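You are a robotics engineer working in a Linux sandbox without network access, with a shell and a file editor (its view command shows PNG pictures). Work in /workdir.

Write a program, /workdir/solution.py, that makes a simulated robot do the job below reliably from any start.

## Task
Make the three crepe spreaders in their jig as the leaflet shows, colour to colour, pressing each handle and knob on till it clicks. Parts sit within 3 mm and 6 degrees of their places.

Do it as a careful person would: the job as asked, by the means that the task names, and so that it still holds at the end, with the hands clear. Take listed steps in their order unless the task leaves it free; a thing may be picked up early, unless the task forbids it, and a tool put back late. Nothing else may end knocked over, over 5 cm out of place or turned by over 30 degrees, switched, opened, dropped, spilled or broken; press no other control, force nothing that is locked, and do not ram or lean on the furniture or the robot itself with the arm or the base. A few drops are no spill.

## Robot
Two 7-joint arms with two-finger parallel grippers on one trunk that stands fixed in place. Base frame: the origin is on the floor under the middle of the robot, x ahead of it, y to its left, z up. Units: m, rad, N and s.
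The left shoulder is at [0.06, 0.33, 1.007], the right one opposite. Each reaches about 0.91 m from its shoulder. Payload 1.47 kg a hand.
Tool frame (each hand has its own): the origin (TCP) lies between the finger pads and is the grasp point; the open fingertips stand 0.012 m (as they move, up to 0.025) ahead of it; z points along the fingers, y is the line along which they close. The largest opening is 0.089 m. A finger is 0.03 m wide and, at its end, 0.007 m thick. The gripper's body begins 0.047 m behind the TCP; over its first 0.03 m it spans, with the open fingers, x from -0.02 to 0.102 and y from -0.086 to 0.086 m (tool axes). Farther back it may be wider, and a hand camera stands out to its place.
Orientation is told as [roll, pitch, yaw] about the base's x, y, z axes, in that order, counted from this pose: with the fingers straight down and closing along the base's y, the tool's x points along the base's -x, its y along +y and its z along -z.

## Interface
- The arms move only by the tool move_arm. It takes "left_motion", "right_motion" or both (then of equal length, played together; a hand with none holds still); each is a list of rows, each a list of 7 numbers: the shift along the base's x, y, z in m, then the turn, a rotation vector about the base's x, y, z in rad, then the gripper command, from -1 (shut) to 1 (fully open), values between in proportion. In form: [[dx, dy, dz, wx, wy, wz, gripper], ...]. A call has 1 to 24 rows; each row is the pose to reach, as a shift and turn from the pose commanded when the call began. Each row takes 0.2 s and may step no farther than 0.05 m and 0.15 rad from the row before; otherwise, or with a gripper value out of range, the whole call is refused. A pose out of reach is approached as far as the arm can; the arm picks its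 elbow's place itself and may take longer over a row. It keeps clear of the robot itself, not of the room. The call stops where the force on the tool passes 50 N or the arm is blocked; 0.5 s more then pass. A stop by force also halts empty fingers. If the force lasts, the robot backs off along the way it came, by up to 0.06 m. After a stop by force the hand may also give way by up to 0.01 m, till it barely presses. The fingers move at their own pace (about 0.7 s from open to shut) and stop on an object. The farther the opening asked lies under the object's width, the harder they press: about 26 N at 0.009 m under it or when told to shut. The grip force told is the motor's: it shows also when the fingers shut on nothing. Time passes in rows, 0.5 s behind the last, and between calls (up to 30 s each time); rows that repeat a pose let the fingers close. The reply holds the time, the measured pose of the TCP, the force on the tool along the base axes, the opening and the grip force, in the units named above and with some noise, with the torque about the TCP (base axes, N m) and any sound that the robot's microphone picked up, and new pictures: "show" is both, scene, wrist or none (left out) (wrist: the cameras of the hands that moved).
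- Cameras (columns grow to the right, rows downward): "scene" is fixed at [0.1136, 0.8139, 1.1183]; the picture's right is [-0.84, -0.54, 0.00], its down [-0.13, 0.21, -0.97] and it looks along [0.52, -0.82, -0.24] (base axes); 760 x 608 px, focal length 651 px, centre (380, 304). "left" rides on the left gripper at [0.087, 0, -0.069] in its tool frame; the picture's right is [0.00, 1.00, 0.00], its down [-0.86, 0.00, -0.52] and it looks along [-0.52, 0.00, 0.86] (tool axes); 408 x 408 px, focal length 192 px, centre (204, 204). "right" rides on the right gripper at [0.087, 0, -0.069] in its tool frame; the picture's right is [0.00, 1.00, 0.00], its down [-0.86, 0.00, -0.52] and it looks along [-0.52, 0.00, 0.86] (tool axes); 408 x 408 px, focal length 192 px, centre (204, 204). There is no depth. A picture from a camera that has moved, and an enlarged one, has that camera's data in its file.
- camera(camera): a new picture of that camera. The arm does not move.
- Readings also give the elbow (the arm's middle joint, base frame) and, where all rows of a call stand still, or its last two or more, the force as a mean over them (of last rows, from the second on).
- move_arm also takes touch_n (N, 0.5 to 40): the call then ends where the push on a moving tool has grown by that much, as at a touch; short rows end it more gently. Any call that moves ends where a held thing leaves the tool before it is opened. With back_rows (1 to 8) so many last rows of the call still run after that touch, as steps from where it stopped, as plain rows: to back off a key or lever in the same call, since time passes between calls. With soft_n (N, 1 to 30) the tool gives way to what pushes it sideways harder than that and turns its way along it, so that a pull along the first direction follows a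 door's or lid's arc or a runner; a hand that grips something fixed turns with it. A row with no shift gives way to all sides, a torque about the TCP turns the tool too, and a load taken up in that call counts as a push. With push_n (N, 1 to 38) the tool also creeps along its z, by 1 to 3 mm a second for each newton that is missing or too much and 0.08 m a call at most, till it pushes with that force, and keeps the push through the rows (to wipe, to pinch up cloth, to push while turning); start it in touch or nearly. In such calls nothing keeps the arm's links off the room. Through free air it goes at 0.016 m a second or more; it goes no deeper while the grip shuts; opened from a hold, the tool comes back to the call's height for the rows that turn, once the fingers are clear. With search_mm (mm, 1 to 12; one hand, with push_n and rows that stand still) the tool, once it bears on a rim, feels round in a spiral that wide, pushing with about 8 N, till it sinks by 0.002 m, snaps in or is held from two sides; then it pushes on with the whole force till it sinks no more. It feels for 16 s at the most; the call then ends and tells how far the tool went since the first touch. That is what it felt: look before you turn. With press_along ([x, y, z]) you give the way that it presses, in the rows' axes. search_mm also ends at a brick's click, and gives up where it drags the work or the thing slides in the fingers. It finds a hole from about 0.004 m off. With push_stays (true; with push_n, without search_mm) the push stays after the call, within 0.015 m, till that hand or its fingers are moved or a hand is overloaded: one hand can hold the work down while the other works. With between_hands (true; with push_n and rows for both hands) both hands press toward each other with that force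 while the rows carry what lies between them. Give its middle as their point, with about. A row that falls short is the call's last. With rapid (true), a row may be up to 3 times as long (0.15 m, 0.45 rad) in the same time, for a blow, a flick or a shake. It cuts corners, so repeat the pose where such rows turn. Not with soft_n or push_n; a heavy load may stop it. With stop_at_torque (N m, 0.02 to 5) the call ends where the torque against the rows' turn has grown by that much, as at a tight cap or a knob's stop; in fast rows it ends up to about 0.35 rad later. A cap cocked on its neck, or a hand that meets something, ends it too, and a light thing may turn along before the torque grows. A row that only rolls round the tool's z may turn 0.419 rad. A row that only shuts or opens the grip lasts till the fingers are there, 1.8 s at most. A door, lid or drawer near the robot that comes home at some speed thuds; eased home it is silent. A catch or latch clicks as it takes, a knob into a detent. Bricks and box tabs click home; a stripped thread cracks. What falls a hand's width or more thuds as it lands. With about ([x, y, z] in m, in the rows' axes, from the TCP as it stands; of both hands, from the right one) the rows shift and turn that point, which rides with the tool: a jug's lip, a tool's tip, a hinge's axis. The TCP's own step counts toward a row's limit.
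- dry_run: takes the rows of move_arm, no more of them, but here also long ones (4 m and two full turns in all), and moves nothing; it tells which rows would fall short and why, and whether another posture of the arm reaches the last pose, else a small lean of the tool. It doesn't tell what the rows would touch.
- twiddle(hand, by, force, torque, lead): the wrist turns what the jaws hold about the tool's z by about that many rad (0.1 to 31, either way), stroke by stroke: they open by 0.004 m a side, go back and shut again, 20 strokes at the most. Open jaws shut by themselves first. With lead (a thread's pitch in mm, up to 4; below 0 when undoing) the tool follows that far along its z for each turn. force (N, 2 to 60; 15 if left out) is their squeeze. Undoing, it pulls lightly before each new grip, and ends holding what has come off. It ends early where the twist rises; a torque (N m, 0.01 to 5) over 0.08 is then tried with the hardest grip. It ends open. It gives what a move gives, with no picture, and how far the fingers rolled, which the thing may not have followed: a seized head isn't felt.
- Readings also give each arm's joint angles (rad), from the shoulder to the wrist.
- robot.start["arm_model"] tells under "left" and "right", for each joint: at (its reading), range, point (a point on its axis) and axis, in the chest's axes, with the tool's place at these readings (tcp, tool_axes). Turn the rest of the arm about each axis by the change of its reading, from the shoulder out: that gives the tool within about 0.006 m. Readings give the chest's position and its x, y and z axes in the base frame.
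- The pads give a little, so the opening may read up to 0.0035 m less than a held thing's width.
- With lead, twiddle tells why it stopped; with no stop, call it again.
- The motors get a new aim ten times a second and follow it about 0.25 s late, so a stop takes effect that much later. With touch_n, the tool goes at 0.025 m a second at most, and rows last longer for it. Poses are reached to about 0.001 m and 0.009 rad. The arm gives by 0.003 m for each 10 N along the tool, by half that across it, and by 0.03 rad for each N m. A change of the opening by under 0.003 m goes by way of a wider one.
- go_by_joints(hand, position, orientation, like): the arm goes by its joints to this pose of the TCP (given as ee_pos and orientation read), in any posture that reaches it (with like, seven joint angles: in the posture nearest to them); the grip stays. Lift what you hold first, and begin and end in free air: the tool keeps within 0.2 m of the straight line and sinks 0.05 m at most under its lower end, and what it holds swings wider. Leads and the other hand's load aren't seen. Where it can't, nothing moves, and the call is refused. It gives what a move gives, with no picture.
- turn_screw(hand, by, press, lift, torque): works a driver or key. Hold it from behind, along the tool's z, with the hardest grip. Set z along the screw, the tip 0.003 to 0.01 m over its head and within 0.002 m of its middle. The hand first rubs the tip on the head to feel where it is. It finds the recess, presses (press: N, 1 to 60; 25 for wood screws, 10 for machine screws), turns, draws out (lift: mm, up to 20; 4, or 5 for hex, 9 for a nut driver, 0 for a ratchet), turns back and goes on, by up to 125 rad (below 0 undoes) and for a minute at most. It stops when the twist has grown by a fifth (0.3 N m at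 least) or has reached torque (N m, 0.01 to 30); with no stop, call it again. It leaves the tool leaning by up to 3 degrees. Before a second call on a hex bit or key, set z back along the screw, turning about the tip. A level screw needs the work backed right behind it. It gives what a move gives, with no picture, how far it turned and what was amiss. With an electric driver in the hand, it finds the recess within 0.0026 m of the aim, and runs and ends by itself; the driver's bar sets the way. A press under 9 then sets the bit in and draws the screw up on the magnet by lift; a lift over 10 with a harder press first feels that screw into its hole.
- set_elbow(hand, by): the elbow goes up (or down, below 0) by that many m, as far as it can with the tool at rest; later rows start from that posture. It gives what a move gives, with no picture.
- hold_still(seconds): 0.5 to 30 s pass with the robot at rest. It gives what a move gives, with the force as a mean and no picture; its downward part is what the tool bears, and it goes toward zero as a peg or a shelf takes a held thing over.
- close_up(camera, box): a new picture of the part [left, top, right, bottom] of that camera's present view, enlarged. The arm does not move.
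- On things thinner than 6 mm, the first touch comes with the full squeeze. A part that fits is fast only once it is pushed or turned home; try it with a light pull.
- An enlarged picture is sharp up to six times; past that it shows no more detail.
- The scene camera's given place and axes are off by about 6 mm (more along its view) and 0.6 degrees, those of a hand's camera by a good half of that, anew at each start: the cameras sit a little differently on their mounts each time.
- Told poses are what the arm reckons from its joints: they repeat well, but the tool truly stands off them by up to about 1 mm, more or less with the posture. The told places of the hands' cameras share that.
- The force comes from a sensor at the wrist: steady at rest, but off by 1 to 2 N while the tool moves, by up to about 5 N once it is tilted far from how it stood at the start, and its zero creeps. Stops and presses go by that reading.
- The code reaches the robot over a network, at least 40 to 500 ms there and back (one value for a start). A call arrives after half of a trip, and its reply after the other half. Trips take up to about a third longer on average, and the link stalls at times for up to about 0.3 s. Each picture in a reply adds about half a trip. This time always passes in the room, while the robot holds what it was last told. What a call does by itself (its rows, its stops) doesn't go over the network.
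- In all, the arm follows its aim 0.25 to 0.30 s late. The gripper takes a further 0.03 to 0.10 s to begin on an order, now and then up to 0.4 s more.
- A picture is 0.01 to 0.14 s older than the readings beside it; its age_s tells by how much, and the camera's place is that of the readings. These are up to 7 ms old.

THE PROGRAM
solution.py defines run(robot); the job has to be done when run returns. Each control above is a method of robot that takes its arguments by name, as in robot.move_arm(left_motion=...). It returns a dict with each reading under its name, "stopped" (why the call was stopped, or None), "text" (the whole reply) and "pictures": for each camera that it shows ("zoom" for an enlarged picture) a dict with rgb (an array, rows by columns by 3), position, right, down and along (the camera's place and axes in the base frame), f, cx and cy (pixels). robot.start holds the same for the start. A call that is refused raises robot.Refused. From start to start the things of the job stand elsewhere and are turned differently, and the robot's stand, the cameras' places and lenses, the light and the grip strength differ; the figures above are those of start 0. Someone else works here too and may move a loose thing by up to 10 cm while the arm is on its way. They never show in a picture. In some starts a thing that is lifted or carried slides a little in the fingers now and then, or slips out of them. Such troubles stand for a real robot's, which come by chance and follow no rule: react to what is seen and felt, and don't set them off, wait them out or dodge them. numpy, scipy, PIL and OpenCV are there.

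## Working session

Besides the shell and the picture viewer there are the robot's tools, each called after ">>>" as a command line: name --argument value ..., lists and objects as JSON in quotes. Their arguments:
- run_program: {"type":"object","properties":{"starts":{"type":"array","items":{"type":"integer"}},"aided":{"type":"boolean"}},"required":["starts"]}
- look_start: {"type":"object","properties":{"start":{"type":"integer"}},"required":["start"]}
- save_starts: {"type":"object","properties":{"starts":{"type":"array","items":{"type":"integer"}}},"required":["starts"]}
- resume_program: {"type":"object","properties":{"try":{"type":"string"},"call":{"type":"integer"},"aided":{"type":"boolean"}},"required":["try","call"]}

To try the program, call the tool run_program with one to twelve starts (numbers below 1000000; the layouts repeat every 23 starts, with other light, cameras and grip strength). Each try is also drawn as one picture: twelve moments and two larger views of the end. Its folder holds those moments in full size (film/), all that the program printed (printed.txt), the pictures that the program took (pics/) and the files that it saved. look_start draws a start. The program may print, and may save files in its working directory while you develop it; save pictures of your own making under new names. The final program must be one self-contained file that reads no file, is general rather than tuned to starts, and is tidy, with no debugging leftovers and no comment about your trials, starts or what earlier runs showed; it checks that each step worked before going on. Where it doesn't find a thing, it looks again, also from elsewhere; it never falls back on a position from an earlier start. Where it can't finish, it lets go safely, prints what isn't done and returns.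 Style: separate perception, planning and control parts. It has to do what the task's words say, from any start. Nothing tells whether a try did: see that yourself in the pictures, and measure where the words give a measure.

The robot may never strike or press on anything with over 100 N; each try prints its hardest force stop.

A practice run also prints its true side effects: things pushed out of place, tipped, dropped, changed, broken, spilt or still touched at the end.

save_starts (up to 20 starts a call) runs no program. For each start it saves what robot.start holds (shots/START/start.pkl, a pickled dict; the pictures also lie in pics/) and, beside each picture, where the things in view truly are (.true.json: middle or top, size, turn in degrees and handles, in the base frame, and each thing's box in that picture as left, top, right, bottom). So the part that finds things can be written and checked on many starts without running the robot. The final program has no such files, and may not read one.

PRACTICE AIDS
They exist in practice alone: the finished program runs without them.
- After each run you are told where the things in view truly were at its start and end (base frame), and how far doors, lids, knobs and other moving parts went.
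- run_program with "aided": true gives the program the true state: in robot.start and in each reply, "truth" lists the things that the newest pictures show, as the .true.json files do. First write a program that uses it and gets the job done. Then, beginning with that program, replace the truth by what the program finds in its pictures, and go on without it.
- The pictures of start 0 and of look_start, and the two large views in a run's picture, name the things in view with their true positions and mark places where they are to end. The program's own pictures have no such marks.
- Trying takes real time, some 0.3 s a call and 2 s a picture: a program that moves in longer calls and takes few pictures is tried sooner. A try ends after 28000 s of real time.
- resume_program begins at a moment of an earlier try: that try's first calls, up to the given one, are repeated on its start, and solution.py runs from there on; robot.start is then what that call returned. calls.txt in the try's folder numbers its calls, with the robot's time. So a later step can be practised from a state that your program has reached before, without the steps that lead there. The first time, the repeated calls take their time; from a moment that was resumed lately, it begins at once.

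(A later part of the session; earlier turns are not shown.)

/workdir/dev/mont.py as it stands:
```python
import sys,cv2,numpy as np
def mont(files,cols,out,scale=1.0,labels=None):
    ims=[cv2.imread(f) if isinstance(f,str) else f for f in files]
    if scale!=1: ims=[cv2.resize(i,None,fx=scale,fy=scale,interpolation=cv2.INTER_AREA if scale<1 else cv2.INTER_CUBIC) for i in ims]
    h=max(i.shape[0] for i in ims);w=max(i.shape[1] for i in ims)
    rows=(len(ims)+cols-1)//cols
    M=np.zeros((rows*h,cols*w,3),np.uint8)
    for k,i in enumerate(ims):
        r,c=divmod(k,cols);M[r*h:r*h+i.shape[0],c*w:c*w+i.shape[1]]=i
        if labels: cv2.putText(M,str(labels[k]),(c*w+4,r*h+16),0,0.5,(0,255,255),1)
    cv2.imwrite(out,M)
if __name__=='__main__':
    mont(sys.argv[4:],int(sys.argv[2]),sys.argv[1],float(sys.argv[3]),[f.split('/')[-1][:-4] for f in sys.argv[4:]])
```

View /workdir/dev/m1.png

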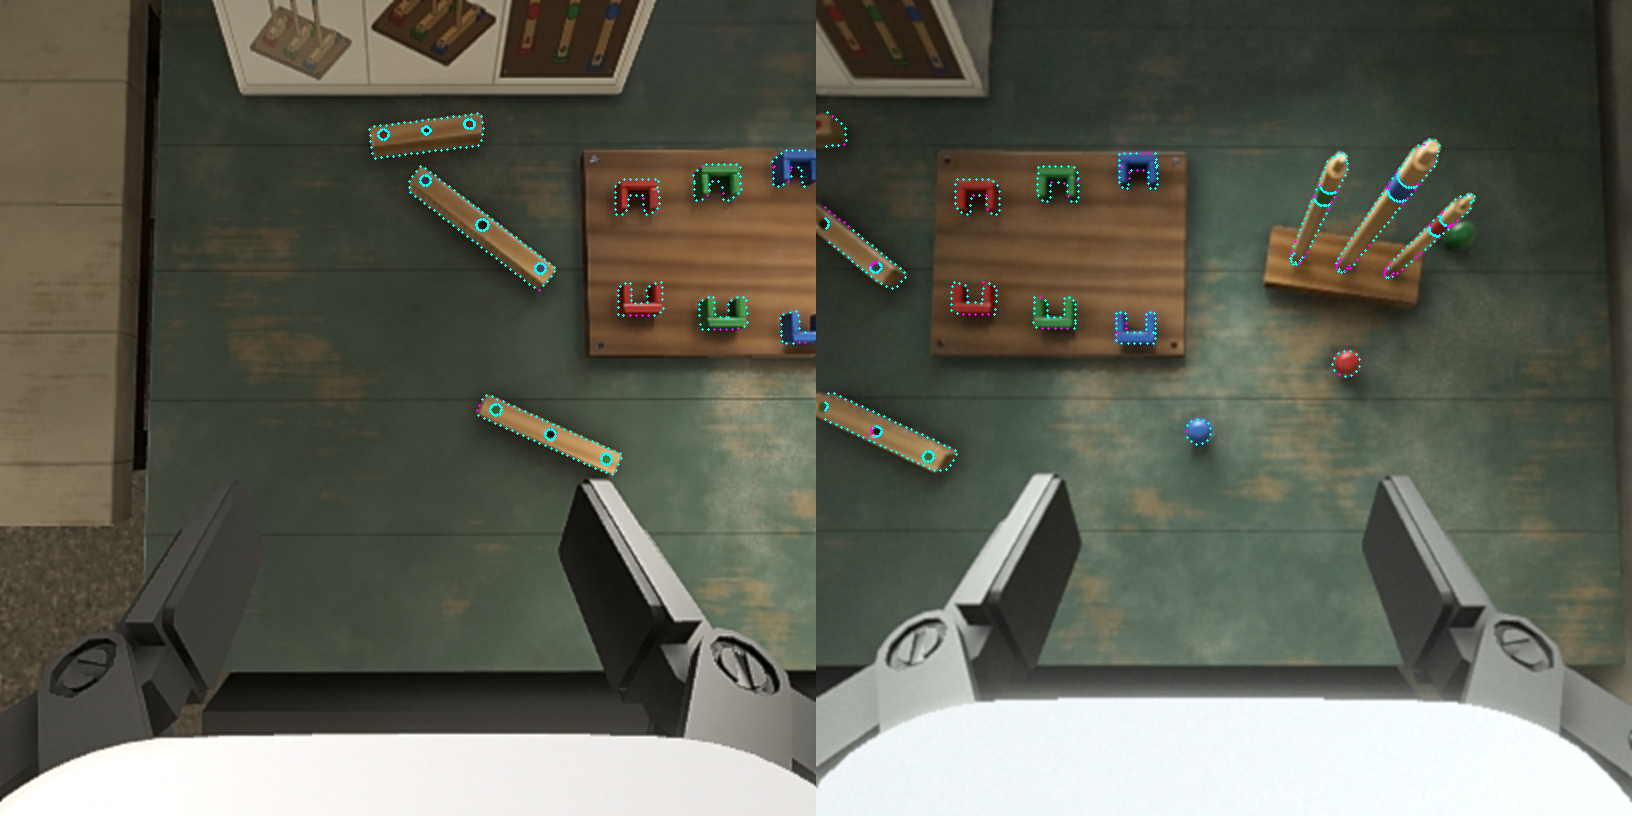

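```bash
cd /workdir; ls; ls src dev runs; cat src/a_head.py src/b_shapes.py
```

```text
dev
pics
runs
shots
solution.py
src
start0
dev:
c1.py
g1.py
g2.py
g3.py
geo.py
kin0.py
lib0.py
lib1.py
load.py
m1.png
m2.png
m3.png
mL.npy
mR.npy
mont.py
p1.py
show.py
summ.py
t.py

runs:
002_start1
004_start0
005_start0
006_start0

src:
a_head.py
b_shapes.py
c_percept.py
"""Assemble three crepe spreaders in their jig: first the bars, then the handles, then the knobs.

Parts of the program:
  shapes      what the things look like and how much room they take
  perception  finds the things in the hand cameras' pictures and fits their outlines
  planning    chooses grasps and clear paths with a model of the arms
  control     moves the hands, and checks every step by sight, force and sound

Poses are 4 x 4 matrices in the base frame. Units: m, rad, N.
"""
from collections import namedtuple
from itertools import product

import cv2
import numpy as np
from scipy.optimize import least_squares
from scipy.spatial.transform import Rotation

# ======================================================================================
# Geometry
# ======================================================================================

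X, Y, Z = np.eye(3)


def turn(vector):
    """Rotation matrix of a rotation vector."""
    return cv2.Rodrigues(np.asarray(vector, float))[0]


def turn_vector(matrix):
    return Rotation.from_matrix(matrix).as_rotvec()


def pose(position=(0, 0, 0), rotation=None):
    result = np.eye(4)
    result[:3, 3] = position
    if rotation is not None:
        result[:3, :3] = rotation
    return result


def inverse(frame):
    return pose(-frame[:3, 3] @ frame[:3, :3], frame[:3, :3].T)


def carry(frame, points):
    """Points given in a frame, told in that frame's parent."""
    return np.asarray(points) @ frame[:3, :3].T + frame[:3, 3]


def shifted(frame, shift):
    return pose(frame[:3, 3] + shift, frame[:3, :3])


def unit(vectors):
    return vectors / (np.linalg.norm(vectors, axis=-1, keepdims=True) + 1e-12)


def wrap(angle):
    return (angle + np.pi) % (2 * np.pi) - np.pi


def heading_of(vector):
    return np.arctan2(vector[1], vector[0])


def angle_between(a, b):
    return float(np.arccos(np.clip(unit(a) @ unit(b), -1, 1)))


def shortest_turn(a, b):
    """The smallest rotation that takes direction a to direction b."""
    return turn(unit(np.cross(a, b)) * angle_between(a, b))


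def ramp(value, low, high):
    return np.clip((value - low) / (high - low), 0, 1)


class Boxes:
    """A set of turned boxes, each a frame and three half sizes."""

    def __init__(self, boxes):
        boxes = list(boxes)
        frames = np.array([frame for frame, _ in boxes]).reshape(-1, 4, 4)
        self.half = np.array([half for _, half in boxes]).reshape(-1, 3)
        self.axes = frames[:, :3, :3].transpose(1, 0, 2).reshape(3, -1)
        self.offset = np.einsum('bi,bij->bj', frames[:, :3, 3], frames[:, :3, :3])

    def local(self, points):
        return (points @ self.axes).reshape(len(points), -1, 3) - self.offset

    def distance(self, points):
        """Signed distance of each point from the nearest box."""
        if not len(self.half):
            return np.ones(len(points))
        over = np.abs(self.local(points)) - self.half
        outside = np.sqrt(np.square(np.maximum(over, 0)).sum(-1))
        return (outside + np.minimum(over.max(-1), 0)).min(1)

    def hide(self, eye, points):
        """Whether a box lies between the eye and each point."""
        if not len(self.half) or not len(points):
            return np.zeros(len(points), bool)
        start = self.local(eye[None])
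        way = self.local(points + 0.002 * unit(eye - points)) - start + 1e-12
        a, b = (-self.half - start) / way, (self.half - start) / way
        enter, leave = np.minimum(a, b).max(-1), np.maximum(a, b).min(-1)
        return ((enter < leave) & (enter < 1) & (leave > 0)).any(1)


def box(low, high):
    low, high = np.minimum(low, high), np.maximum(low, high)
    return pose((low + high) / 2), (high - low) / 2


def placed(frame, boxes):
    return [(frame @ inner, half) for inner, half in boxes]


# ======================================================================================
# Shapes
#
# A part's z points up when it is assembled, and its origin is where it meets the part
# below: the middle of a bar's top, a handle's lower shoulder, a knob's base.
# ======================================================================================

RED, GREEN, BLUE, WOOD, DARK = range(5)
COLOURS = {RED: 'red', GREEN: 'green', BLUE: 'blue'}

TABLE = 0.74
BOARD = 0.012
BOARD_HALF = (0.115, 0.135)
CRADLE_TOP = 0.026
SLOT = {RED: 0.085, GREEN: 0.0, BLUE: -0.085}
STAND_HALF = (0.08, 0.03)
STAND_TOP = 0.022
LEAFLET_WIDTH, LEAFLET_HEIGHT, LEAFLET_LEAN = 0.427, 0.295, 0.43

BAR_WIDTH, BAR_HEIGHT = 0.022, 0.020
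BAR_LENGTH = {RED: 0.12, GREEN: 0.15, BLUE: 0.18}
HOLE_RADIUS = {RED: 0.0041, GREEN: 0.0051, BLUE: 0.0061}
DOT_RADIUS, DOT_INSET = 0.0055, 0.014

HANDLE_LENGTH = {RED: 0.12, GREEN: 0.14, BLUE: 0.16}
HANDLE_RADIUS = {RED: 0.0065, GREEN: 0.0075, BLUE: 0.0085}
TENON, PEG = 0.012, 0.010
BAND = (0.034, 0.018)

KNOB_PROFILE = ((0.0, 0.0085), (0.0045, 0.0115), (0.011, 0.013), (0.018, 0.013),
                (0.0235, 0.011), (0.0275, 0.007), (0.029, 0.002))
KNOB_RADIUS, KNOB_HEIGHT, KNOB_MIDDLE = 0.013, 0.029, 0.0145

FINGER_WIDTH, FULL_OPENING = 0.03, 0.0888

Ring = namedtuple('Ring', 'points tangent inward facing paint')


class Shape:
    """What is known of a thing before it is seen, in its own frame.

    pieces   convex point sets with their paint; together they give the outline
    rings    painted or drilled circles on the surface
    band     (low z, high z, paint) of a stretch of the outline with another paint
    anchors  (point, paint): the middles of its patches of colour
    probes   (x, y, z, radius, paint): points for a quick test of a guessed pose
    boxes    the room it takes as an obstacle
    balls    (x, y, z, radius): the room it takes when it is carried
    """

    def __init__(self, pieces=(), rings=(), band=None, anchors=(), probes=(), boxes=(), balls=()):
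        self.pieces, self.rings, self.band = list(pieces), list(rings), band
        self.anchors = [(np.array(point, float), paint) for point, paint in anchors]
        self.probes = np.array(probes, float).reshape(-1, 5)
        self.boxes = list(boxes)
        self.balls = np.array(balls, float).reshape(-1, 4)


def spokes(count):
    angles = np.arange(count) * 2 * np.pi / count
    return np.column_stack([np.cos(angles), np.sin(angles), np.zeros(count)])


def lathe(profile):
    return np.vstack([spokes(48) * radius + Z * z for z, radius in profile])


def flat_ring(centre, radius, paint, facing=Z):
    out = spokes(24)
    return Ring(out * radius + centre, np.cross(Z, out), -out, np.tile(facing, (24, 1)), paint)


def round_ring(z, radius, inward, paint):
    out = spokes(48)
    return Ring(out * radius + Z * z, np.cross(Z, out), np.tile(inward, (48, 1)), out, paint)


def bar_shape(colour):
    half = np.array([BAR_LENGTH[colour], BAR_WIDTH, BAR_HEIGHT]) / 2
    middle, edge = -Z * half[2], 0.002
    ball = unit(np.array([d for d in product((0, 1, 2), repeat=3) if any(d)], float))
    body = np.vstack([(half - edge + edge * ball) * signs for signs in product((-1, 1), repeat=3)])
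    dots = [X * side * (half[0] - DOT_INSET) for side in (-1, 1)]
    spine = np.linspace(0.014, half[0] - 0.026, 4)
    return Shape(
        pieces=[(body + middle, WOOD)],
        rings=[flat_ring(dot, DOT_RADIUS, colour) for dot in dots]
        + [flat_ring(-0.0015 * Z, HOLE_RADIUS[colour], DARK)],
        anchors=[(dots[1], colour)],
        probes=[(*dot, 0, colour) for dot in dots for _ in range(4)]
        + [(side * x, 0, -0.006, 0.012, WOOD) for x in spine for side in (-1, 1)],
        boxes=[(pose(middle), half)],
        balls=[(x, y, z, 0.005) for x in np.linspace(0.004 - half[0], half[0] - 0.004, 19)
               for y in (-0.0065, 0.0065) for z in (-0.015, -0.005)])


def handle_shape(colour):
    length, radius = HANDLE_LENGTH[colour], HANDLE_RADIUS[colour]
    tenon, peg = radius - 0.0027, radius - 0.0035
    low, high = length - BAND[0], length - BAND[1]
    spine = [*np.linspace(0.005, low - 0.008, 10), length - 0.011, length - 0.005]
    return Shape(
        pieces=[(lathe([(0, radius), (length, radius)]), WOOD),
                (lathe([(-TENON, tenon - 0.001), (0.0015 - TENON, tenon), (0, tenon)]), WOOD),
                (lathe([(length, peg), (length + PEG - 0.0015, peg), (length + PEG, peg - 0.001)]), WOOD)],
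        rings=[round_ring(low, radius, Z, colour), round_ring(high, radius, -Z, colour)],
        band=(low, high, colour),
        anchors=[(Z * (low + high) / 2, colour)],
        probes=[(0, 0, z, radius, WOOD) for z in spine]
        + [(0, 0, z, 0, colour) for z in np.linspace(low + 0.004, high - 0.004, 3)],
        boxes=[box((-radius, -radius, -TENON), (radius, radius, length + PEG))],
        balls=[(0, 0, z, radius) for z in np.linspace(radius, length + PEG - radius, 16)]
        + [(0, 0, tenon - TENON, tenon)])


def knob_shape(colour):
    return Shape(
        pieces=[(lathe(KNOB_PROFILE), colour)],
        anchors=[(Z * KNOB_MIDDLE, colour)],
        probes=[(*(0.008 * spoke + Z * KNOB_MIDDLE), 0, colour) for spoke in spokes(8)],
        boxes=[box((-0.012, -0.012, 0), (0.012, 0.012, KNOB_HEIGHT))],
        balls=[(0, 0, z, KNOB_RADIUS) for z in (KNOB_RADIUS, KNOB_HEIGHT - KNOB_RADIUS)])


def jig_shape():
    """A board with a U-shaped cradle for each end of each bar; origin on the table, x along the bars."""
    pieces, anchors, probes = [], [], []
    boxes = [box((-BOARD_HALF[0], -BOARD_HALF[1], 0), (*BOARD_HALF, BOARD))]
    width, side_wall, end_wall, depth, chamfer = 0.0187, 0.007, 0.0087, 0.0293, 0.0025

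    def section(wall):
        return [(0, BOARD), (0, CRADLE_TOP), (wall - chamfer, CRADLE_TOP),
                (wall, CRADLE_TOP - chamfer), (wall, BOARD)]

    for colour, end in product(COLOURS, (-1, 1)):
        x, y = BAR_LENGTH[colour] / 2 + 0.0093, SLOT[colour]
        walls = [[(end * (x - d), y + side * width, z) for side in (-1, 1) for d, z in section(end_wall)]]
        walls += [[(end * (x - e), y + side * (width - d), z)
                   for e in (end_wall, depth) for d, z in section(side_wall)] for side in (-1, 1)]
        for wall in map(np.array, walls):
            pieces.append((wall, colour))
            boxes.append(box(wall.min(0), wall.max(0)))
            probes.append((*wall.mean(0), 0, colour))
        anchors.append(((end * (x - 0.012), y, 0.021), colour))
    return Shape(pieces=pieces, anchors=anchors, probes=probes, boxes=boxes)


def leaflet_shape():
    """A card that leans back along x; origin in the middle of its lower edge."""
    face = pose(rotation=turn(Y * LEAFLET_LEAN))
    card = box((-0.002, -LEAFLET_WIDTH / 2, 0), (0.03, LEAFLET_WIDTH / 2, LEAFLET_HEIGHT))
    foot = box((0.02, -LEAFLET_WIDTH / 2, 0), (0.16, LEAFLET_WIDTH / 2, 0.03))
    return Shape(boxes=placed(face, [card]) + [foot])


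def stand_shape():
    return Shape(boxes=[box((-STAND_HALF[0], -STAND_HALF[1], 0), (*STAND_HALF, STAND_TOP))])


def fingertip(opening):
    """How far the fingertips stand ahead of the TCP."""
    return float(np.interp(opening, (0, 0.022, 0.044, 0.066, 0.089), (0.0245, 0.0245, 0.023, 0.019, 0.012)))


def gripper_boxes(opening):
    """The parts of a gripper that its own camera sees, in the tool frame."""
    inner, tip = opening / 2 - 0.0007, fingertip(opening)
    boxes = [box((-0.026, -0.052, -0.09), (0.029, 0.052, -0.046))]
    for side in (-1, 1):
        boxes.append(box((-0.016, side * inner, tip - 0.04), (0.016, side * (inner + 0.013), tip + 0.001)))
        boxes.append(box((-0.013, side * (inner + 0.002), -0.05), (0.013, side * (inner + 0.05), tip - 0.034)))
    return boxes


def gripper_balls(opening):
    """Balls that fill a gripper, in the tool frame: those of the fingers, and all others."""
    inner, tip = opening / 2, fingertip(opening)
    knuckle = 0.052 + 0.42 * opening
    fingers, body = [], []
    for side in (-1, 1):
        fingers += [(x, side * (inner + 0.0035), tip - z, 0.0035)
                    for x in np.linspace(-0.0115, 0.0115, 5) for z in (0.0035, 0.01, 0.018, 0.027, 0.036)]
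        fingers += [(x, side * (inner + 0.008), tip - z, 0.005) for x in (-0.004, 0.004) for z in (0.012, 0.022, 0.032)]
        body += [(0, side * y, z, 0.01) for y, z in np.linspace(
            (inner + 0.012, tip - 0.043), (knuckle - 0.01, tip - 0.072), 4)]
    body += [(0, y, -0.07, 0.026) for y in (-0.028, -0.01, 0.01, 0.028)]
    body += [(x, y, -0.057, 0.011) for x in (-0.015, 0.015) for y in (-0.04, -0.02, 0, 0.02, 0.04)]
    body += [(0, y, z, 0.036) for y in (-0.016, 0.016) for z in (-0.095, -0.125)]
    body += [(0, 0, -0.165, 0.045), (0, 0.045, -0.165, 0.014), (0, -0.045, -0.165, 0.014), (0, 0, -0.205, 0.046)]
    body += [(-0.05, y, z, 0.016) for y in (-0.009, 0.009) for z in (-0.09, -0.11)]
    body += [(0.092, 0, -0.08, 0.023), (0.07, 0, -0.098, 0.01), (0.05, 0, -0.112, 0.01)]
    return np.array(fingers), np.array(body)


class Thing:
    """A thing on the table, and where it was last seen (None if that isn't known)."""

    def __init__(self, kind, shape, colour=None):
        self.kind, self.shape, self.colour = kind, shape, colour
        self.pose = None
        self.fitted = False

    def __str__(self):
        return self.kind if self.colour is None else f'{COLOURS[self.colour]} {self.kind}'

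    @property
    def middle(self):
        """The middle of the thing in its own frame."""
        return self.shape.boxes[0][0][:3, 3]

    @property
    def width(self):
        return {'bar': BAR_WIDTH, 'handle': 2 * HANDLE_RADIUS[self.colour], 'knob': 2 * KNOB_RADIUS}[self.kind]


class World:
    def __init__(self):
        self.jig = Thing('jig', jig_shape())
        self.leaflet = Thing('leaflet', leaflet_shape())
        self.stand = Thing('stand', stand_shape())
        self.bars = {c: Thing('bar', bar_shape(c), c) for c in COLOURS}
        self.handles = {c: Thing('handle', handle_shape(c), c) for c in COLOURS}
        self.knobs = {c: Thing('knob', knob_shape(c), c) for c in COLOURS}
        self.parts = [*self.bars.values(), *self.handles.values(), *self.knobs.values()]

    def boxes(self, without=()):
        return [item for thing in (self.jig, self.leaflet, self.stand, *self.parts)
                if thing.pose is not None and thing not in without
                for item in placed(thing.pose, thing.shape.boxes)]

    def base_of(self, part):
        """The thing that a part is fitted to."""
        return {'bar': self.jig, 'handle': self.bars[part.colour], 'knob': self.handles[part.colour]}[part.kind]

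    def seat(self, part):
        """Where a part belongs, given where the thing below it is."""
        offset = {'bar': (0, SLOT[part.colour], BOARD + BAR_HEIGHT), 'handle': (0, 0, 0),
                  'knob': (0, 0, HANDLE_LENGTH[part.colour])}[part.kind]
        return self.base_of(part).pose @ pose(offset)
```

```bash
cd /workdir; cat src/c_percept.py; cat dev/load.py dev/kin0.py dev/lib0.py dev/lib1.py
```

```text
# ======================================================================================
# Perception
# ======================================================================================

Edges = namedtuple('Edges', 'view points normals pixels found paint scale')
Fit = namedtuple('Fit', 'pose support painted count spread')

# Spreads (three shifts, three turns) that hold a fit near its first guess.
RESTING = (0.02, 0.02, 0.0005, 0.003, 0.003, 0.3)
STANDING = (0.02, 0.02, 0.0005, 0.01, 0.01, 0.3)
LOOSE = (0.02, 0.02, 0.01, 0.3, 0.3, 0.3)

COARSE = (0.007, 0.004, 0.002, 0.001)
FINE = (0.003, 0.0015, 0.001)


def chroma(rgb):
    """How red, green and blue a colour is, whatever its brightness; then how wooden."""
    r, g, b = np.moveaxis(np.log(rgb + 8.0), -1, 0)
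    red = r - g - 0.7 * np.maximum(g - b, 0) - np.maximum(b - g, 0)
    wood = ramp(r - b, 0.08, 0.25) * ramp(r - g, -0.08, 0.0) * (1 - ramp(red, 0.25, 0.45))
    return np.stack([red, g - np.maximum(r, b), b - np.maximum(r, g), wood], -1).astype(np.float32)


FAINT = np.array([0.10, 0.05, -0.12])
VIVID = np.array([0.45, 0.32, 0.20])


def sample(image, pixels):
    """Values of an image at pixel positions, given as an array of n x m x 2."""
    pixels = np.clip(pixels, -5, 5000).astype(np.float32)
    return np.concatenate([cv2.remap(image, pixels[k:k + 30000], None, cv2.INTER_LINEAR,
                                     borderMode=cv2.BORDER_REPLICATE) for k in range(0, len(pixels), 30000)])


class Lens:
    """How a hand's camera truly sits on its mount: a shift and a turn in the camera's axes."""

    def __init__(self):
        self.error = np.zeros(6)


class View:
    """A picture from a hand's camera, with the pose and opening of that hand."""

    def __init__(self, picture, lens, tool, opening):
        self.rgb = np.asarray(picture['rgb'], np.float32)
        self.size = np.array(self.rgb.shape[1::-1])
        axes = np.column_stack([picture['right'], picture['down'], picture['along']])
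        self.told = pose(picture['position'], turn(turn_vector(axes)))
        self.focal = picture['f']
        self.centre = np.array([picture['cx'], picture['cy']]) - 0.5
        self.lens, self.tool = lens, tool
        self.gripper = placed(tool, gripper_boxes(opening))
        self.soft = cv2.GaussianBlur(self.rgb, (0, 0), 0.7)
        self.chroma = chroma(self.soft)

    @property
    def pose(self):
        return self.told @ pose(self.lens.error[:3], turn(self.lens.error[3:]))

    def project(self, points):
        """Pixels and depths of points."""
        local = carry(inverse(self.pose), points)
        depth = np.maximum(local[..., 2], 0.005)
        return local[..., :2] / depth[..., None] * self.focal + self.centre, depth

    def rays(self, pixels):
        flat = (np.asarray(pixels, float) - self.centre) / self.focal
        return unit(np.concatenate([flat, np.ones_like(flat[..., :1])], -1)) @ self.pose[:3, :3].T

    def within(self, pixels, border=2):
        return ((pixels >= border) & (pixels <= self.size - 1 - border)).all(-1)

    def sees(self, points, boxes):
        pixels, depth = self.project(points)
        return self.within(pixels) & (depth > 0.02) & ~Boxes(self.gripper + boxes).hide(self.pose[:3, 3], points)

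    def patches(self, paint):
        """Middles of the patches of one colour: vivid ones, and faint spots on wood."""
        level = self.chroma[..., paint]
        wooden = cv2.blur(self.chroma[..., WOOD], (9, 9)) > 0.35
        spots = (level > FAINT[paint]) & (level - cv2.blur(level, (11, 11)) > 0.12) & wooden
        found = []
        for mask, least in ((level > VIVID[paint], 6), (spots, 3)):
            _, _, stats, middles = cv2.connectedComponentsWithStats(mask.astype(np.uint8))
            for k in 1 + np.argsort(-stats[1:, 4])[:25]:
                if stats[k, 4] >= least and all(np.hypot(*(middles[k] - other)) > 2 for other in found):
                    found.append(middles[k])
        return np.array(found).reshape(-1, 2)


# ---- Fitting a shape's outline to the pictures ---------------------------------------

def outline(shape, at, view):
    """Points of the shape's outline and rings in a view, with outward picture normals and paint."""
    hulls = []
    for corners, paint in shape.pieces:
        pixels, depth = view.project(carry(at, corners))
        order = cv2.convexHull(pixels.astype(np.float32), returnPoints=False)[:, 0]
        a, b = order, np.roll(order, -1)
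        side = pixels[b] - pixels[a]
        normal = unit(side[:, ::-1] * (1, -1))
        normal *= np.sign(np.sum(normal * (pixels[a] - pixels[a].mean(0))))
        ends = np.cumsum(np.linalg.norm(side, axis=1)) + 1e-9
        count = int(np.clip(ends[-1] / 3, 12, 160))
        marks = (np.arange(count) + 0.5) * ends[-1] / count
        k = np.searchsorted(ends, marks)
        share = 1 - (ends[k] - marks) / (np.linalg.norm(side[k], axis=1) + 1e-9)
        share = share * depth[a[k]] / (share * depth[a[k]] + (1 - share) * depth[b[k]])
        points = corners[a[k]] + share[:, None] * (corners[b[k]] - corners[a[k]])
        hulls.append((points, normal[k], np.full(count, paint), normal, np.sum(normal * pixels[a], 1)))
    points, normals, paints = (np.concatenate([hull[k] for hull in hulls]) for k in range(3))
    beyond = view.project(carry(at, points))[0] + 1.5 * normals
    free = ~np.any([(beyond @ normal.T < limit).all(1) for *_, normal, limit in hulls], 0)
    if shape.band:
        paints[(points[:, 2] > shape.band[0]) & (points[:, 2] < shape.band[1])] = shape.band[2]
    groups = [(points[free], normals[free], paints[free])]
    eye = carry(inverse(at), view.pose[:3, 3])
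    for ring in shape.rings:
        here, along, inside = (view.project(carry(at, ring.points + 1e-4 * way))[0]
                               for way in (0, ring.tangent, ring.inward))
        normal = unit((along - here)[:, ::-1] * (1, -1))
        normal *= -np.sign(np.sum(normal * (inside - here), 1))[:, None]
        shown = np.sum(unit(eye - ring.points) * ring.facing, 1) > 0.25
        groups.append((ring.points[shown], normal[shown], np.full(shown.sum(), ring.paint)))
    return tuple(np.concatenate(column) for column in zip(*groups))


def trace(shape, at, view, reach, blockers):
    """Look across the expected outline, as far as reach, for the edges in the picture."""
    points, normals, paint = outline(shape, at, view)
    pixels, depth = view.project(carry(at, points))
    shown = view.within(pixels, 4) & (depth > 0.02) & ~blockers.hide(view.pose[:3, 3], carry(at, points))
    if not shown.any():
        return None
    points, normals, paint, pixels = points[shown], normals[shown], paint[shown], pixels[shown]
    scale = view.focal / depth[shown]
    span = np.clip(reach * scale, 1.5, 40)
    steps = np.arange(-np.ceil(span.max()) - 3, np.ceil(span.max()) + 3.1, 0.5)
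    line = pixels[:, None] + steps[None, :, None] * normals[:, None]
    aside = (normals[:, ::-1] * (0.8, -0.8))[:, None]
    colours = sum(sample(view.rgb, line + k * aside) for k in (-1, 0, 1)) / 3
    slope = np.zeros(colours.shape[:2])
    slope[:, 1:-1] = np.linalg.norm(colours[:, 2:] - colours[:, :-2], axis=-1)
    inner, outer, offsets = colours[:, :-8], colours[:, 8:], steps[4:-4]
    rows, column = np.arange(len(points)), np.minimum(paint, WOOD)
    level_in, level_out = chroma(inner)[rows, :, column], chroma(outer)[rows, :, column]
    light_in, light_out = inner.sum(-1) + 30, outer.sum(-1) + 30
    contrast = np.abs(inner - outer).sum(-1) / (light_in + light_out)
    faint = FAINT[np.minimum(paint, BLUE)][:, None]
    gate = np.select(
        [paint[:, None] == WOOD, paint[:, None] == DARK],
        [level_in * ramp(contrast, 0.025, 0.07), ramp(light_out / light_in, 1.1, 1.4)],
        ramp(level_in - level_out, 0.08, 0.25) * ramp(level_in, faint - 0.1, faint + 0.1))
    near = np.exp(-0.7 * (offsets / span[:, None]) ** 2) * (np.abs(offsets) <= span[:, None])
    peak = (slope[:, 4:-4] >= slope[:, 3:-5]) & (slope[:, 4:-4] >= slope[:, 5:-3])
    merit = np.sqrt(slope[:, 4:-4]) * gate * near * peak * (gate > 0.4)
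    best = merit.argmax(1)
    window = best[:, None] + np.arange(2, 7)
    weights = slope[rows[:, None], window] ** 3 + 1e-9
    offset = (steps[window] * weights).sum(1) / weights.sum(1)
    return Edges(view, points, normals, pixels + offset[:, None] * normals, merit[rows, best] > 0.8, paint, scale)


def misfit(edges, at):
    """How many pixels each outline point lies outside the edge that was found for it."""
    return np.sum((edges.view.project(carry(at, edges.points))[0] - edges.pixels) * edges.normals, 1)


def fit(shape, guess, views, spread, boxes=(), reaches=COARSE, axes=np.eye(3), pivot=(0, 0, 0)):
    """The pose near a guess at which the shape's outline lies best on the pictures' edges.

    spread tells how far the pivot may shift along, and the shape turn about, the given axes.
    """
    blockers = [Boxes(view.gripper + list(boxes)) for view in views]
    basis = np.kron(np.eye(2), axes)
    stiffness = basis @ np.diag(1 / np.square(spread)) @ basis.T
    at = guess.copy()
    for reach in reaches:
        traced = [trace(shape, at, view, reach, hidden) for view, hidden in zip(views, blockers)]
        traced = [edges for edges in traced if edges]
        if not traced:
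            return Fit(guess, 0.0, 0.0, 0, np.array(spread))
        for _ in range(3):
            centre = carry(at, pivot)
            strayed = np.r_[centre - carry(guess, pivot), turn_vector(at[:3, :3] @ guess[:3, :3].T)]
            hessian, pull = stiffness.copy(), stiffness @ strayed
            for edges in traced:
                camera, points = edges.view.pose, carry(at, edges.points)
                local = carry(inverse(camera), points)
                slant = -np.sum(edges.normals * local[:, :2], 1) / local[:, 2]
                push = np.column_stack([edges.normals, slant]) @ camera[:3, :3].T * edges.scale[:, None]
                jacobian = np.hstack([push, np.cross(points - centre, push)])
                error = misfit(edges, at)
                noise = 0.8 + 0.0003 * edges.scale
                weight = edges.found / noise ** 2 / (1 + (error / (0.3 + 0.25 * reach * edges.scale)) ** 2)
                hessian += jacobian.T @ (jacobian * weight[:, None])
                pull += jacobian.T @ (weight * error)
            step = -np.linalg.solve(hessian, pull)
            at = pose(centre + step[:3], turn(step[3:])) @ pose(-centre) @ at
    good = np.concatenate([e.found & (np.abs(misfit(e, at)) < 0.6 + 0.0005 * e.scale) for e in traced])
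    painted = np.concatenate([e.paint < WOOD for e in traced])
    doubt = np.sqrt(np.diag(basis.T @ np.linalg.inv(hessian) @ basis))
    return Fit(at, good.mean(), good[painted].sum() / (painted.sum() + 2), int(good.sum()), doubt)


def calibrate(lens, views, jig, boxes):
    """Find how a camera sits on its mount from several views of the jig; gives the jig's pose."""
    at = jig.pose
    for reach in (0.008, 0.004, 0.002, 0.001):
        traced = [trace(jig.shape, at, view, reach, Boxes(view.gripper + boxes)) for view in views]
        traced = [edges for edges in traced if edges]

        def errors(values, start=at):
            lens.error = values[:6]
            moved = start @ pose((*values[6:8], 0), turn(Z * values[8]))
            prior = values / np.repeat((0.004, 0.008, 0.05), 3)
            return np.concatenate([(misfit(e, moved) / e.scale)[e.found] / 0.001 for e in traced] + [prior])

        values = least_squares(errors, np.r_[lens.error, 0, 0, 0], loss='soft_l1', f_scale=0.3, x_scale=0.001).x
        lens.error = values[:6]
        at = at @ pose((*values[6:8], 0), turn(Z * values[8]))
    return at


# ---- Finding things ------------------------------------------------------------------

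def likeness(shape, poses, view):
    """A quick score, 0 to 1, for each of many poses: do the probes fall on the right paint?"""
    probes, paint = shape.probes, shape.probes[:, 4].astype(int)
    points = np.einsum('nij,kj->nki', poses[:, :3, :3], probes[:, :3]) + poses[:, None, :3, 3]
    pixels, depth = view.project(points)
    level = sample(view.chroma, pixels)[:, np.arange(len(paint)), paint]
    column = np.minimum(paint, BLUE)
    score = np.where(paint == WOOD, level, ramp(level, FAINT[column] - 0.1, VIVID[column]))
    rod = probes[:, 3] > 0
    if rod.any():
        along = unit(pixels[:, rod][:, -1] - pixels[:, rod][:, 0])
        across = (along[:, ::-1] * (1, -1))[:, None]
        radius = (probes[rod, 3] * view.focal / depth[:, rod])[..., None]
        contrast = 0
        for side in (-1, 1):
            inner, outer = (sample(view.soft, pixels[:, rod] + side * across * reach)
                            for reach in (0.55 * radius, 1.3 * radius + 1))
            contrast += ramp(np.abs(inner - outer).sum(-1) / (inner + outer + 20).sum(-1), 0.02, 0.15)
        score[:, rod] *= 0.3 + 0.35 * contrast
    return np.where(view.within(pixels), score, 0.2).mean(1)


def distinct(poses, scores, points, apart, count):
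    """The best poses that put the given points at clearly different places."""
    places = np.einsum('nij,kj->nki', poses[:, :3, :3], points) + poses[:, None, :3, 3]
    scores, chosen = scores.copy(), []
    while len(chosen) < count and scores.max() > 0.3:
        k = scores.argmax()
        chosen.append(poses[k])
        scores[np.linalg.norm(places - places[k], axis=-1).max(1) < apart] = 0
    return chosen


def guesses(shape, view, attitudes, boxes, count):
    """Likely poses that put one of the shape's anchors on a patch of its colour.

    attitudes are poses with the rotations and heights to try.
    """
    eye, blockers, poses = view.pose[:3, 3], Boxes(view.gripper + boxes), []
    rays = {paint: view.rays(view.patches(paint)) for paint in {paint for _, paint in shape.anchors}}
    for anchor, paint in shape.anchors:
        offset = attitudes[:, :3, :3] @ anchor
        drop = attitudes[:, 2, 3] + offset[:, 2] - eye[2]
        for ray in rays[paint]:
            if ray[2] > -0.2 or drop.max() > -0.02:
                continue
            spots = eye + ray * (drop / ray[2])[:, None]
            if not blockers.hide(eye, spots[[drop.argmax()]] - 0.008 * ray)[0]:
                moved = attitudes.copy()
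                moved[:, :3, 3] = spots - offset
                poses.append(moved)
    if not poses:
        return []
    poses = np.concatenate(poses)
    return distinct(poses, likeness(shape, poses, view), shape.probes[:, :3], 0.012, count)


def convincing(found):
    return found is not None and found.support > 0.55 and found.painted > 0.55 and found.count >= 12


def merit(found):
    return (found.support + found.painted) * found.count / (found.count + 10)


def search(thing, views, attitudes, spread, boxes, count=4):
    """The best fit of a thing anywhere in the views, or None."""
    fits = [fit(thing.shape, guess, [view], spread, boxes, pivot=thing.middle)
            for view in views for guess in guesses(thing.shape, view, attitudes, boxes, count)]
    fits = sorted(filter(convincing, fits), key=merit, reverse=True)[:4]
    if len(views) > 1:
        fits = [fit(thing.shape, found.pose, views, spread, boxes, pivot=thing.middle) for found in fits]
    return max(filter(convincing, fits), key=merit, default=None)


def headings(count, attitude):
    return np.array([pose(rotation=turn(Z * 2 * np.pi * k / count)) @ attitude for k in range(count)])


def find_upright(thing, views, world):
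    """Find a thing the right way up, on the table or in the stand."""
    height, count, spread = {
        'jig': (0, 120, RESTING), 'bar': (BAR_HEIGHT, 180, RESTING),
        'handle': (STAND_TOP, 1, STANDING), 'knob': (0, 1, RESTING)}[thing.kind]
    return search(thing, views, headings(count, pose(Z * (TABLE + height))), spread, world.boxes(without=[thing]))


def find_leaflet(views):
    """The leaflet's pose from its pale edges against the table, or None."""
    up, half = turn(Y * LEAFLET_LEAN) @ Z, LEAFLET_WIDTH / 2
    inner = [Y * y + 0.008 * up for y in np.linspace(0.01 - half, half - 0.01, 14)]
    outer = [Y * y - 0.01 * X for y in np.linspace(0.01 - half, half - 0.01, 14)]
    for side, height in product((-1, 1), (0.01, 0.03, 0.05, 0.07)):
        inner.append(Y * side * (half - 0.008) + height * up)
        outer.append(Y * side * (half + 0.01) + height * up)

    def score(x, y, yaw):
        places = np.stack(np.meshgrid(x, y, [TABLE]), -1).reshape(-1, 1, 3)
        total, seen = 0, 3
        for view in views:
            a, b = (view.project(places + np.array(points) @ turn(Z * yaw).T)[0] for points in (inner, outer))
            paper, table = np.log(sample(view.soft, a) + 8), np.log(sample(view.soft, b) + 8)
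            pale = 1 - ramp(np.ptp(paper, axis=-1), 0.3, 0.45)
            shown = view.within(a) & view.within(b)
            total = total + (shown * pale * np.clip(paper[..., 0] - table[..., 0], -0.1, 0.4) / 0.4).sum(1)
            seen = seen + shown.sum(1)
        k = np.argmax(total / seen)
        return (total / seen)[k], *places[k, 0, :2], yaw

    _, x, y, yaw = max(score(np.arange(0.68, 1.0, 0.008), np.arange(-0.5, 0.65, 0.015), yaw)
                       for yaw in np.arange(-0.45, 0.46, 0.045))
    near = np.arange(-0.016, 0.017, 0.002)
    best, x, y, yaw = max(score(x + near, y + near, yaw + more) for more in np.arange(-0.04, 0.041, 0.01))
    return pose((x, y, TABLE), turn(Z * yaw)) if best > 0.5 else None


import glob,pickle,json,sys,time
for _f in sorted(glob.glob('/workdir/src/[a-y]_*.py')): exec(compile(open(_f).read(),_f,'exec'))
sys.path.insert(0,'/workdir/dev')
from mont import mont
np.set_printoptions(precision=4,suppress=True,linewidth=200)
_s=pickle.load(open('/workdir/shots/0/start.pkl','rb'))
_R0=np.diag([-1.,1,-1])
def tool_of(r,side): return pose(r[side+'_ee_pos'],Rotation.from_euler('xyz',r[side+'_orientation']).as_matrix()@_R0)
def told(p): return pose(p['position'],turn(turn_vector(np.column_stack([p['right'],p['down'],p['along']]))))
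_M=inverse(tool_of(_s,'left'))@told(_s['pictures']['left'])
def mkview(p,lens,w=0.0888): return View(p,lens,told(p)@inverse(_M),w)
def draw(view,items,k=2,boxes=(),reach=.001):
    im=cv2.resize(view.rgb[:,:,::-1].astype(np.uint8),None,fx=k,fy=k,interpolation=cv2.INTER_CUBIC)
    for shape,at in items:
        e=trace(shape,at,view,reach,Boxes(view.gripper+list(boxes)))
        if e is None: continue
        px=view.project(carry(at,e.points))[0];g=e.found&(np.abs(misfit(e,at))<0.6+0.0005*e.scale)
        for p,o in zip(px,g): cv2.circle(im,tuple(int(round(x)) for x in (p+.5)*k-.5),1,(255,255,0) if o else (255,0,255),-1)
    return im
def fs(f): return 'None' if f is None else f"p={f.pose[:3,3]} z={f.pose[:3,2].round(3)} yaw={np.degrees(heading_of(f.pose[:3,0])):.1f} sup={f.support:.2f} pnt={f.painted:.2f} n={f.count} sd={(f.spread*1000).round(2)}"
def tool_rot(az,tilt,roll=0.0):
    """camera on far side; az = heading of lean; tilt from straight down"""
    R=np.array([[1.,0,0],[0,-1,0],[0,0,-1]])
    return Rot.from_euler('z',az).as_matrix()@Rot.from_euler('x',roll).as_matrix()@Rot.from_euler('y',-tilt).as_matrix()@R
class Kin:
    def __init__(s,start,side):
        m=start['arm_model'][side]
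        C=np.array(start['chest axes']).T;c=np.array(start['chest position'])
        s.at=np.array(m['at']);s.range=np.array(m['range'])
        s.pt=np.array(m['point'])@C.T+c;s.ax=np.array(m['axis'])@C.T
        s.ax/=np.linalg.norm(s.ax,axis=1)[:,None]
        s.tcp=C@np.array(m['tcp'])+c;s.R=C@np.array(m['tool_axes']).T
    def fk(s,q):
        R=np.eye(3);t=np.zeros(3);P=[];A=[]
        for i in range(7):
            P.append(R@s.pt[i]+t);A.append(R@s.ax[i])
            Ri=cv2.Rodrigues(s.ax[i]*(q[i]-s.at[i]))[0]
            t=R@(s.pt[i]-Ri@s.pt[i])+t;R=R@Ri
        return R@s.tcp+t,R@s.R,np.array(P),np.array(A)
    def ik(s,p,R,q,it=100):
        q=np.array(q,float)
        for _ in range(it):
            x,Rx,P,A=s.fk(q)
            e=np.r_[p-x,0.3*cv2.Rodrigues(R@Rx.T)[0].ravel()]
            if np.linalg.norm(e)<3e-4: return q
            J=np.vstack([np.cross(A,x-P).T,0.3*A.T])
            dq=J.T@np.linalg.solve(J@J.T+1e-4*np.eye(6),e)
            q=np.clip(q+dq*min(1,0.3/np.abs(dq).max()),s.range[:,0],s.range[:,1])
        return None
import numpy as np, cv2, pickle
from scipy.spatial.transform import Rotation as Rot
R0=np.diag([-1.,1.,-1.])
def rot_of(rpy): return Rot.from_euler('xyz',rpy).as_matrix()@R0
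def rpy_of(R): return Rot.from_matrix(R@R0).as_euler('xyz')
class Arm:
    def __init__(s,robot,side):
        s.r=robot;s.side=side;s.last=robot.start;s.g=1.0
        s.p=np.array(robot.start[side+'_ee_pos']);s.R=rot_of(robot.start[side+'_orientation'])
    def meas(s): return np.array(s.last[s.side+'_ee_pos']),rot_of(s.last[s.side+'_orientation'])
    def go(s,p=None,R=None,g=None,step=0.04,rstep=0.13,hold=0,**kw):
        p=s.p if p is None else np.array(p,float); R=s.R if R is None else R
        if g is not None: s.g=g
        d=p-s.p;w=Rot.from_matrix(R@s.R.T).as_rotvec()
        n=max(1,int(np.ceil(max(np.linalg.norm(d)/step,np.linalg.norm(w)/rstep))))
        k=0
        while k<n:
            m=min(24-hold,n-k)
            rows=[[*(d*i/n),*(w*i/n),s.g] for i in range(1,m+1)]
            if k+m==n: rows+=[rows[-1]]*hold
            s.last=s.r.move_arm(**{s.side+'_motion':[[float(x) for x in r] for r in rows]},**kw)
            s.p=s.p+d*m/n;s.R=Rot.from_rotvec(w*m/n).as_matrix()@s.R
            k+=m
            if s.last['stopped']:
                print('STOP',s.last['stopped']); s.p,s.R=s.meas(); break
        return s.last
np.set_printoptions(precision=4,suppress=True,linewidth=200)
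PICS={}
def proj(c,P):
    d=np.asarray(P,float)-c['position']
    z=d@c['along'];return np.stack([c['cx']+c['f']*(d@c['right'])/z,c['cy']+c['f']*(d@c['down'])/z],-1)
class Dev:
    def __init__(s,robot):
        s.r=robot;s.L=Arm(robot,'left');s.R=Arm(robot,'right');s.k={a:Kin(robot.start,a) for a in('left','right')} if 'arm_model' in robot.start else None
        s.full={c:robot.start['pictures'][c] for c in robot.start.get('pictures',{})}
    def cam(s,name,c):
        r=s.r.camera(camera=c);PICS[name]=r['pictures'][c];s.full[c]=PICS[name];return r
    def zoom(s,name,c,P,half):
        u,v=proj(s.full[c],P);H,W=s.full[c]['rgb'].shape[:2];hw=half*W/H
        u=np.clip(u,hw,W-hw);v=np.clip(v,half,H-half)
        r=s.r.close_up(camera=c,box=[int(u-hw),int(v-half),int(u-hw)+int(2*hw),int(v-half)+int(2*half)]);PICS[name]=r['pictures']['zoom'];return r
    def joints(s,a,p,R):
        q=s.k[a.side].ik(np.array(p),R,[0,0,0,1.5,0,1.0,0])
        a.last=s.r.go_by_joints(hand=a.side,position=[float(x) for x in p],orientation=[float(x) for x in rpy_of(R)],like=[float(x) for x in q])
        a.p,a.R=a.meas();print('joints',q,a.last[a.side+'_joint angles'],a.last['time'])
    def say(s,a,tag):
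        r=a.last;sd=a.side;p,R=a.meas()
        extra=[l for l in r['text'].split('\n') if not l.startswith(('left_','right_','chest','time','left joints','right joints'))]
        print(f"[{tag}] t={r['time']} p={p} dp={(p-a.p)*1000} dR={Rot.from_matrix(R@a.R.T).as_rotvec()} F={r[sd+'_ft_force']} T={r[sd+'_wrist_torque']} w={r[sd+'_width']} g={r[sd+'_grasp_force']} q={r[sd+'_joint angles']} stop={r['stopped']} {extra}")
    def save(s):
        pickle.dump(PICS,open('pics.pkl','wb'))
```

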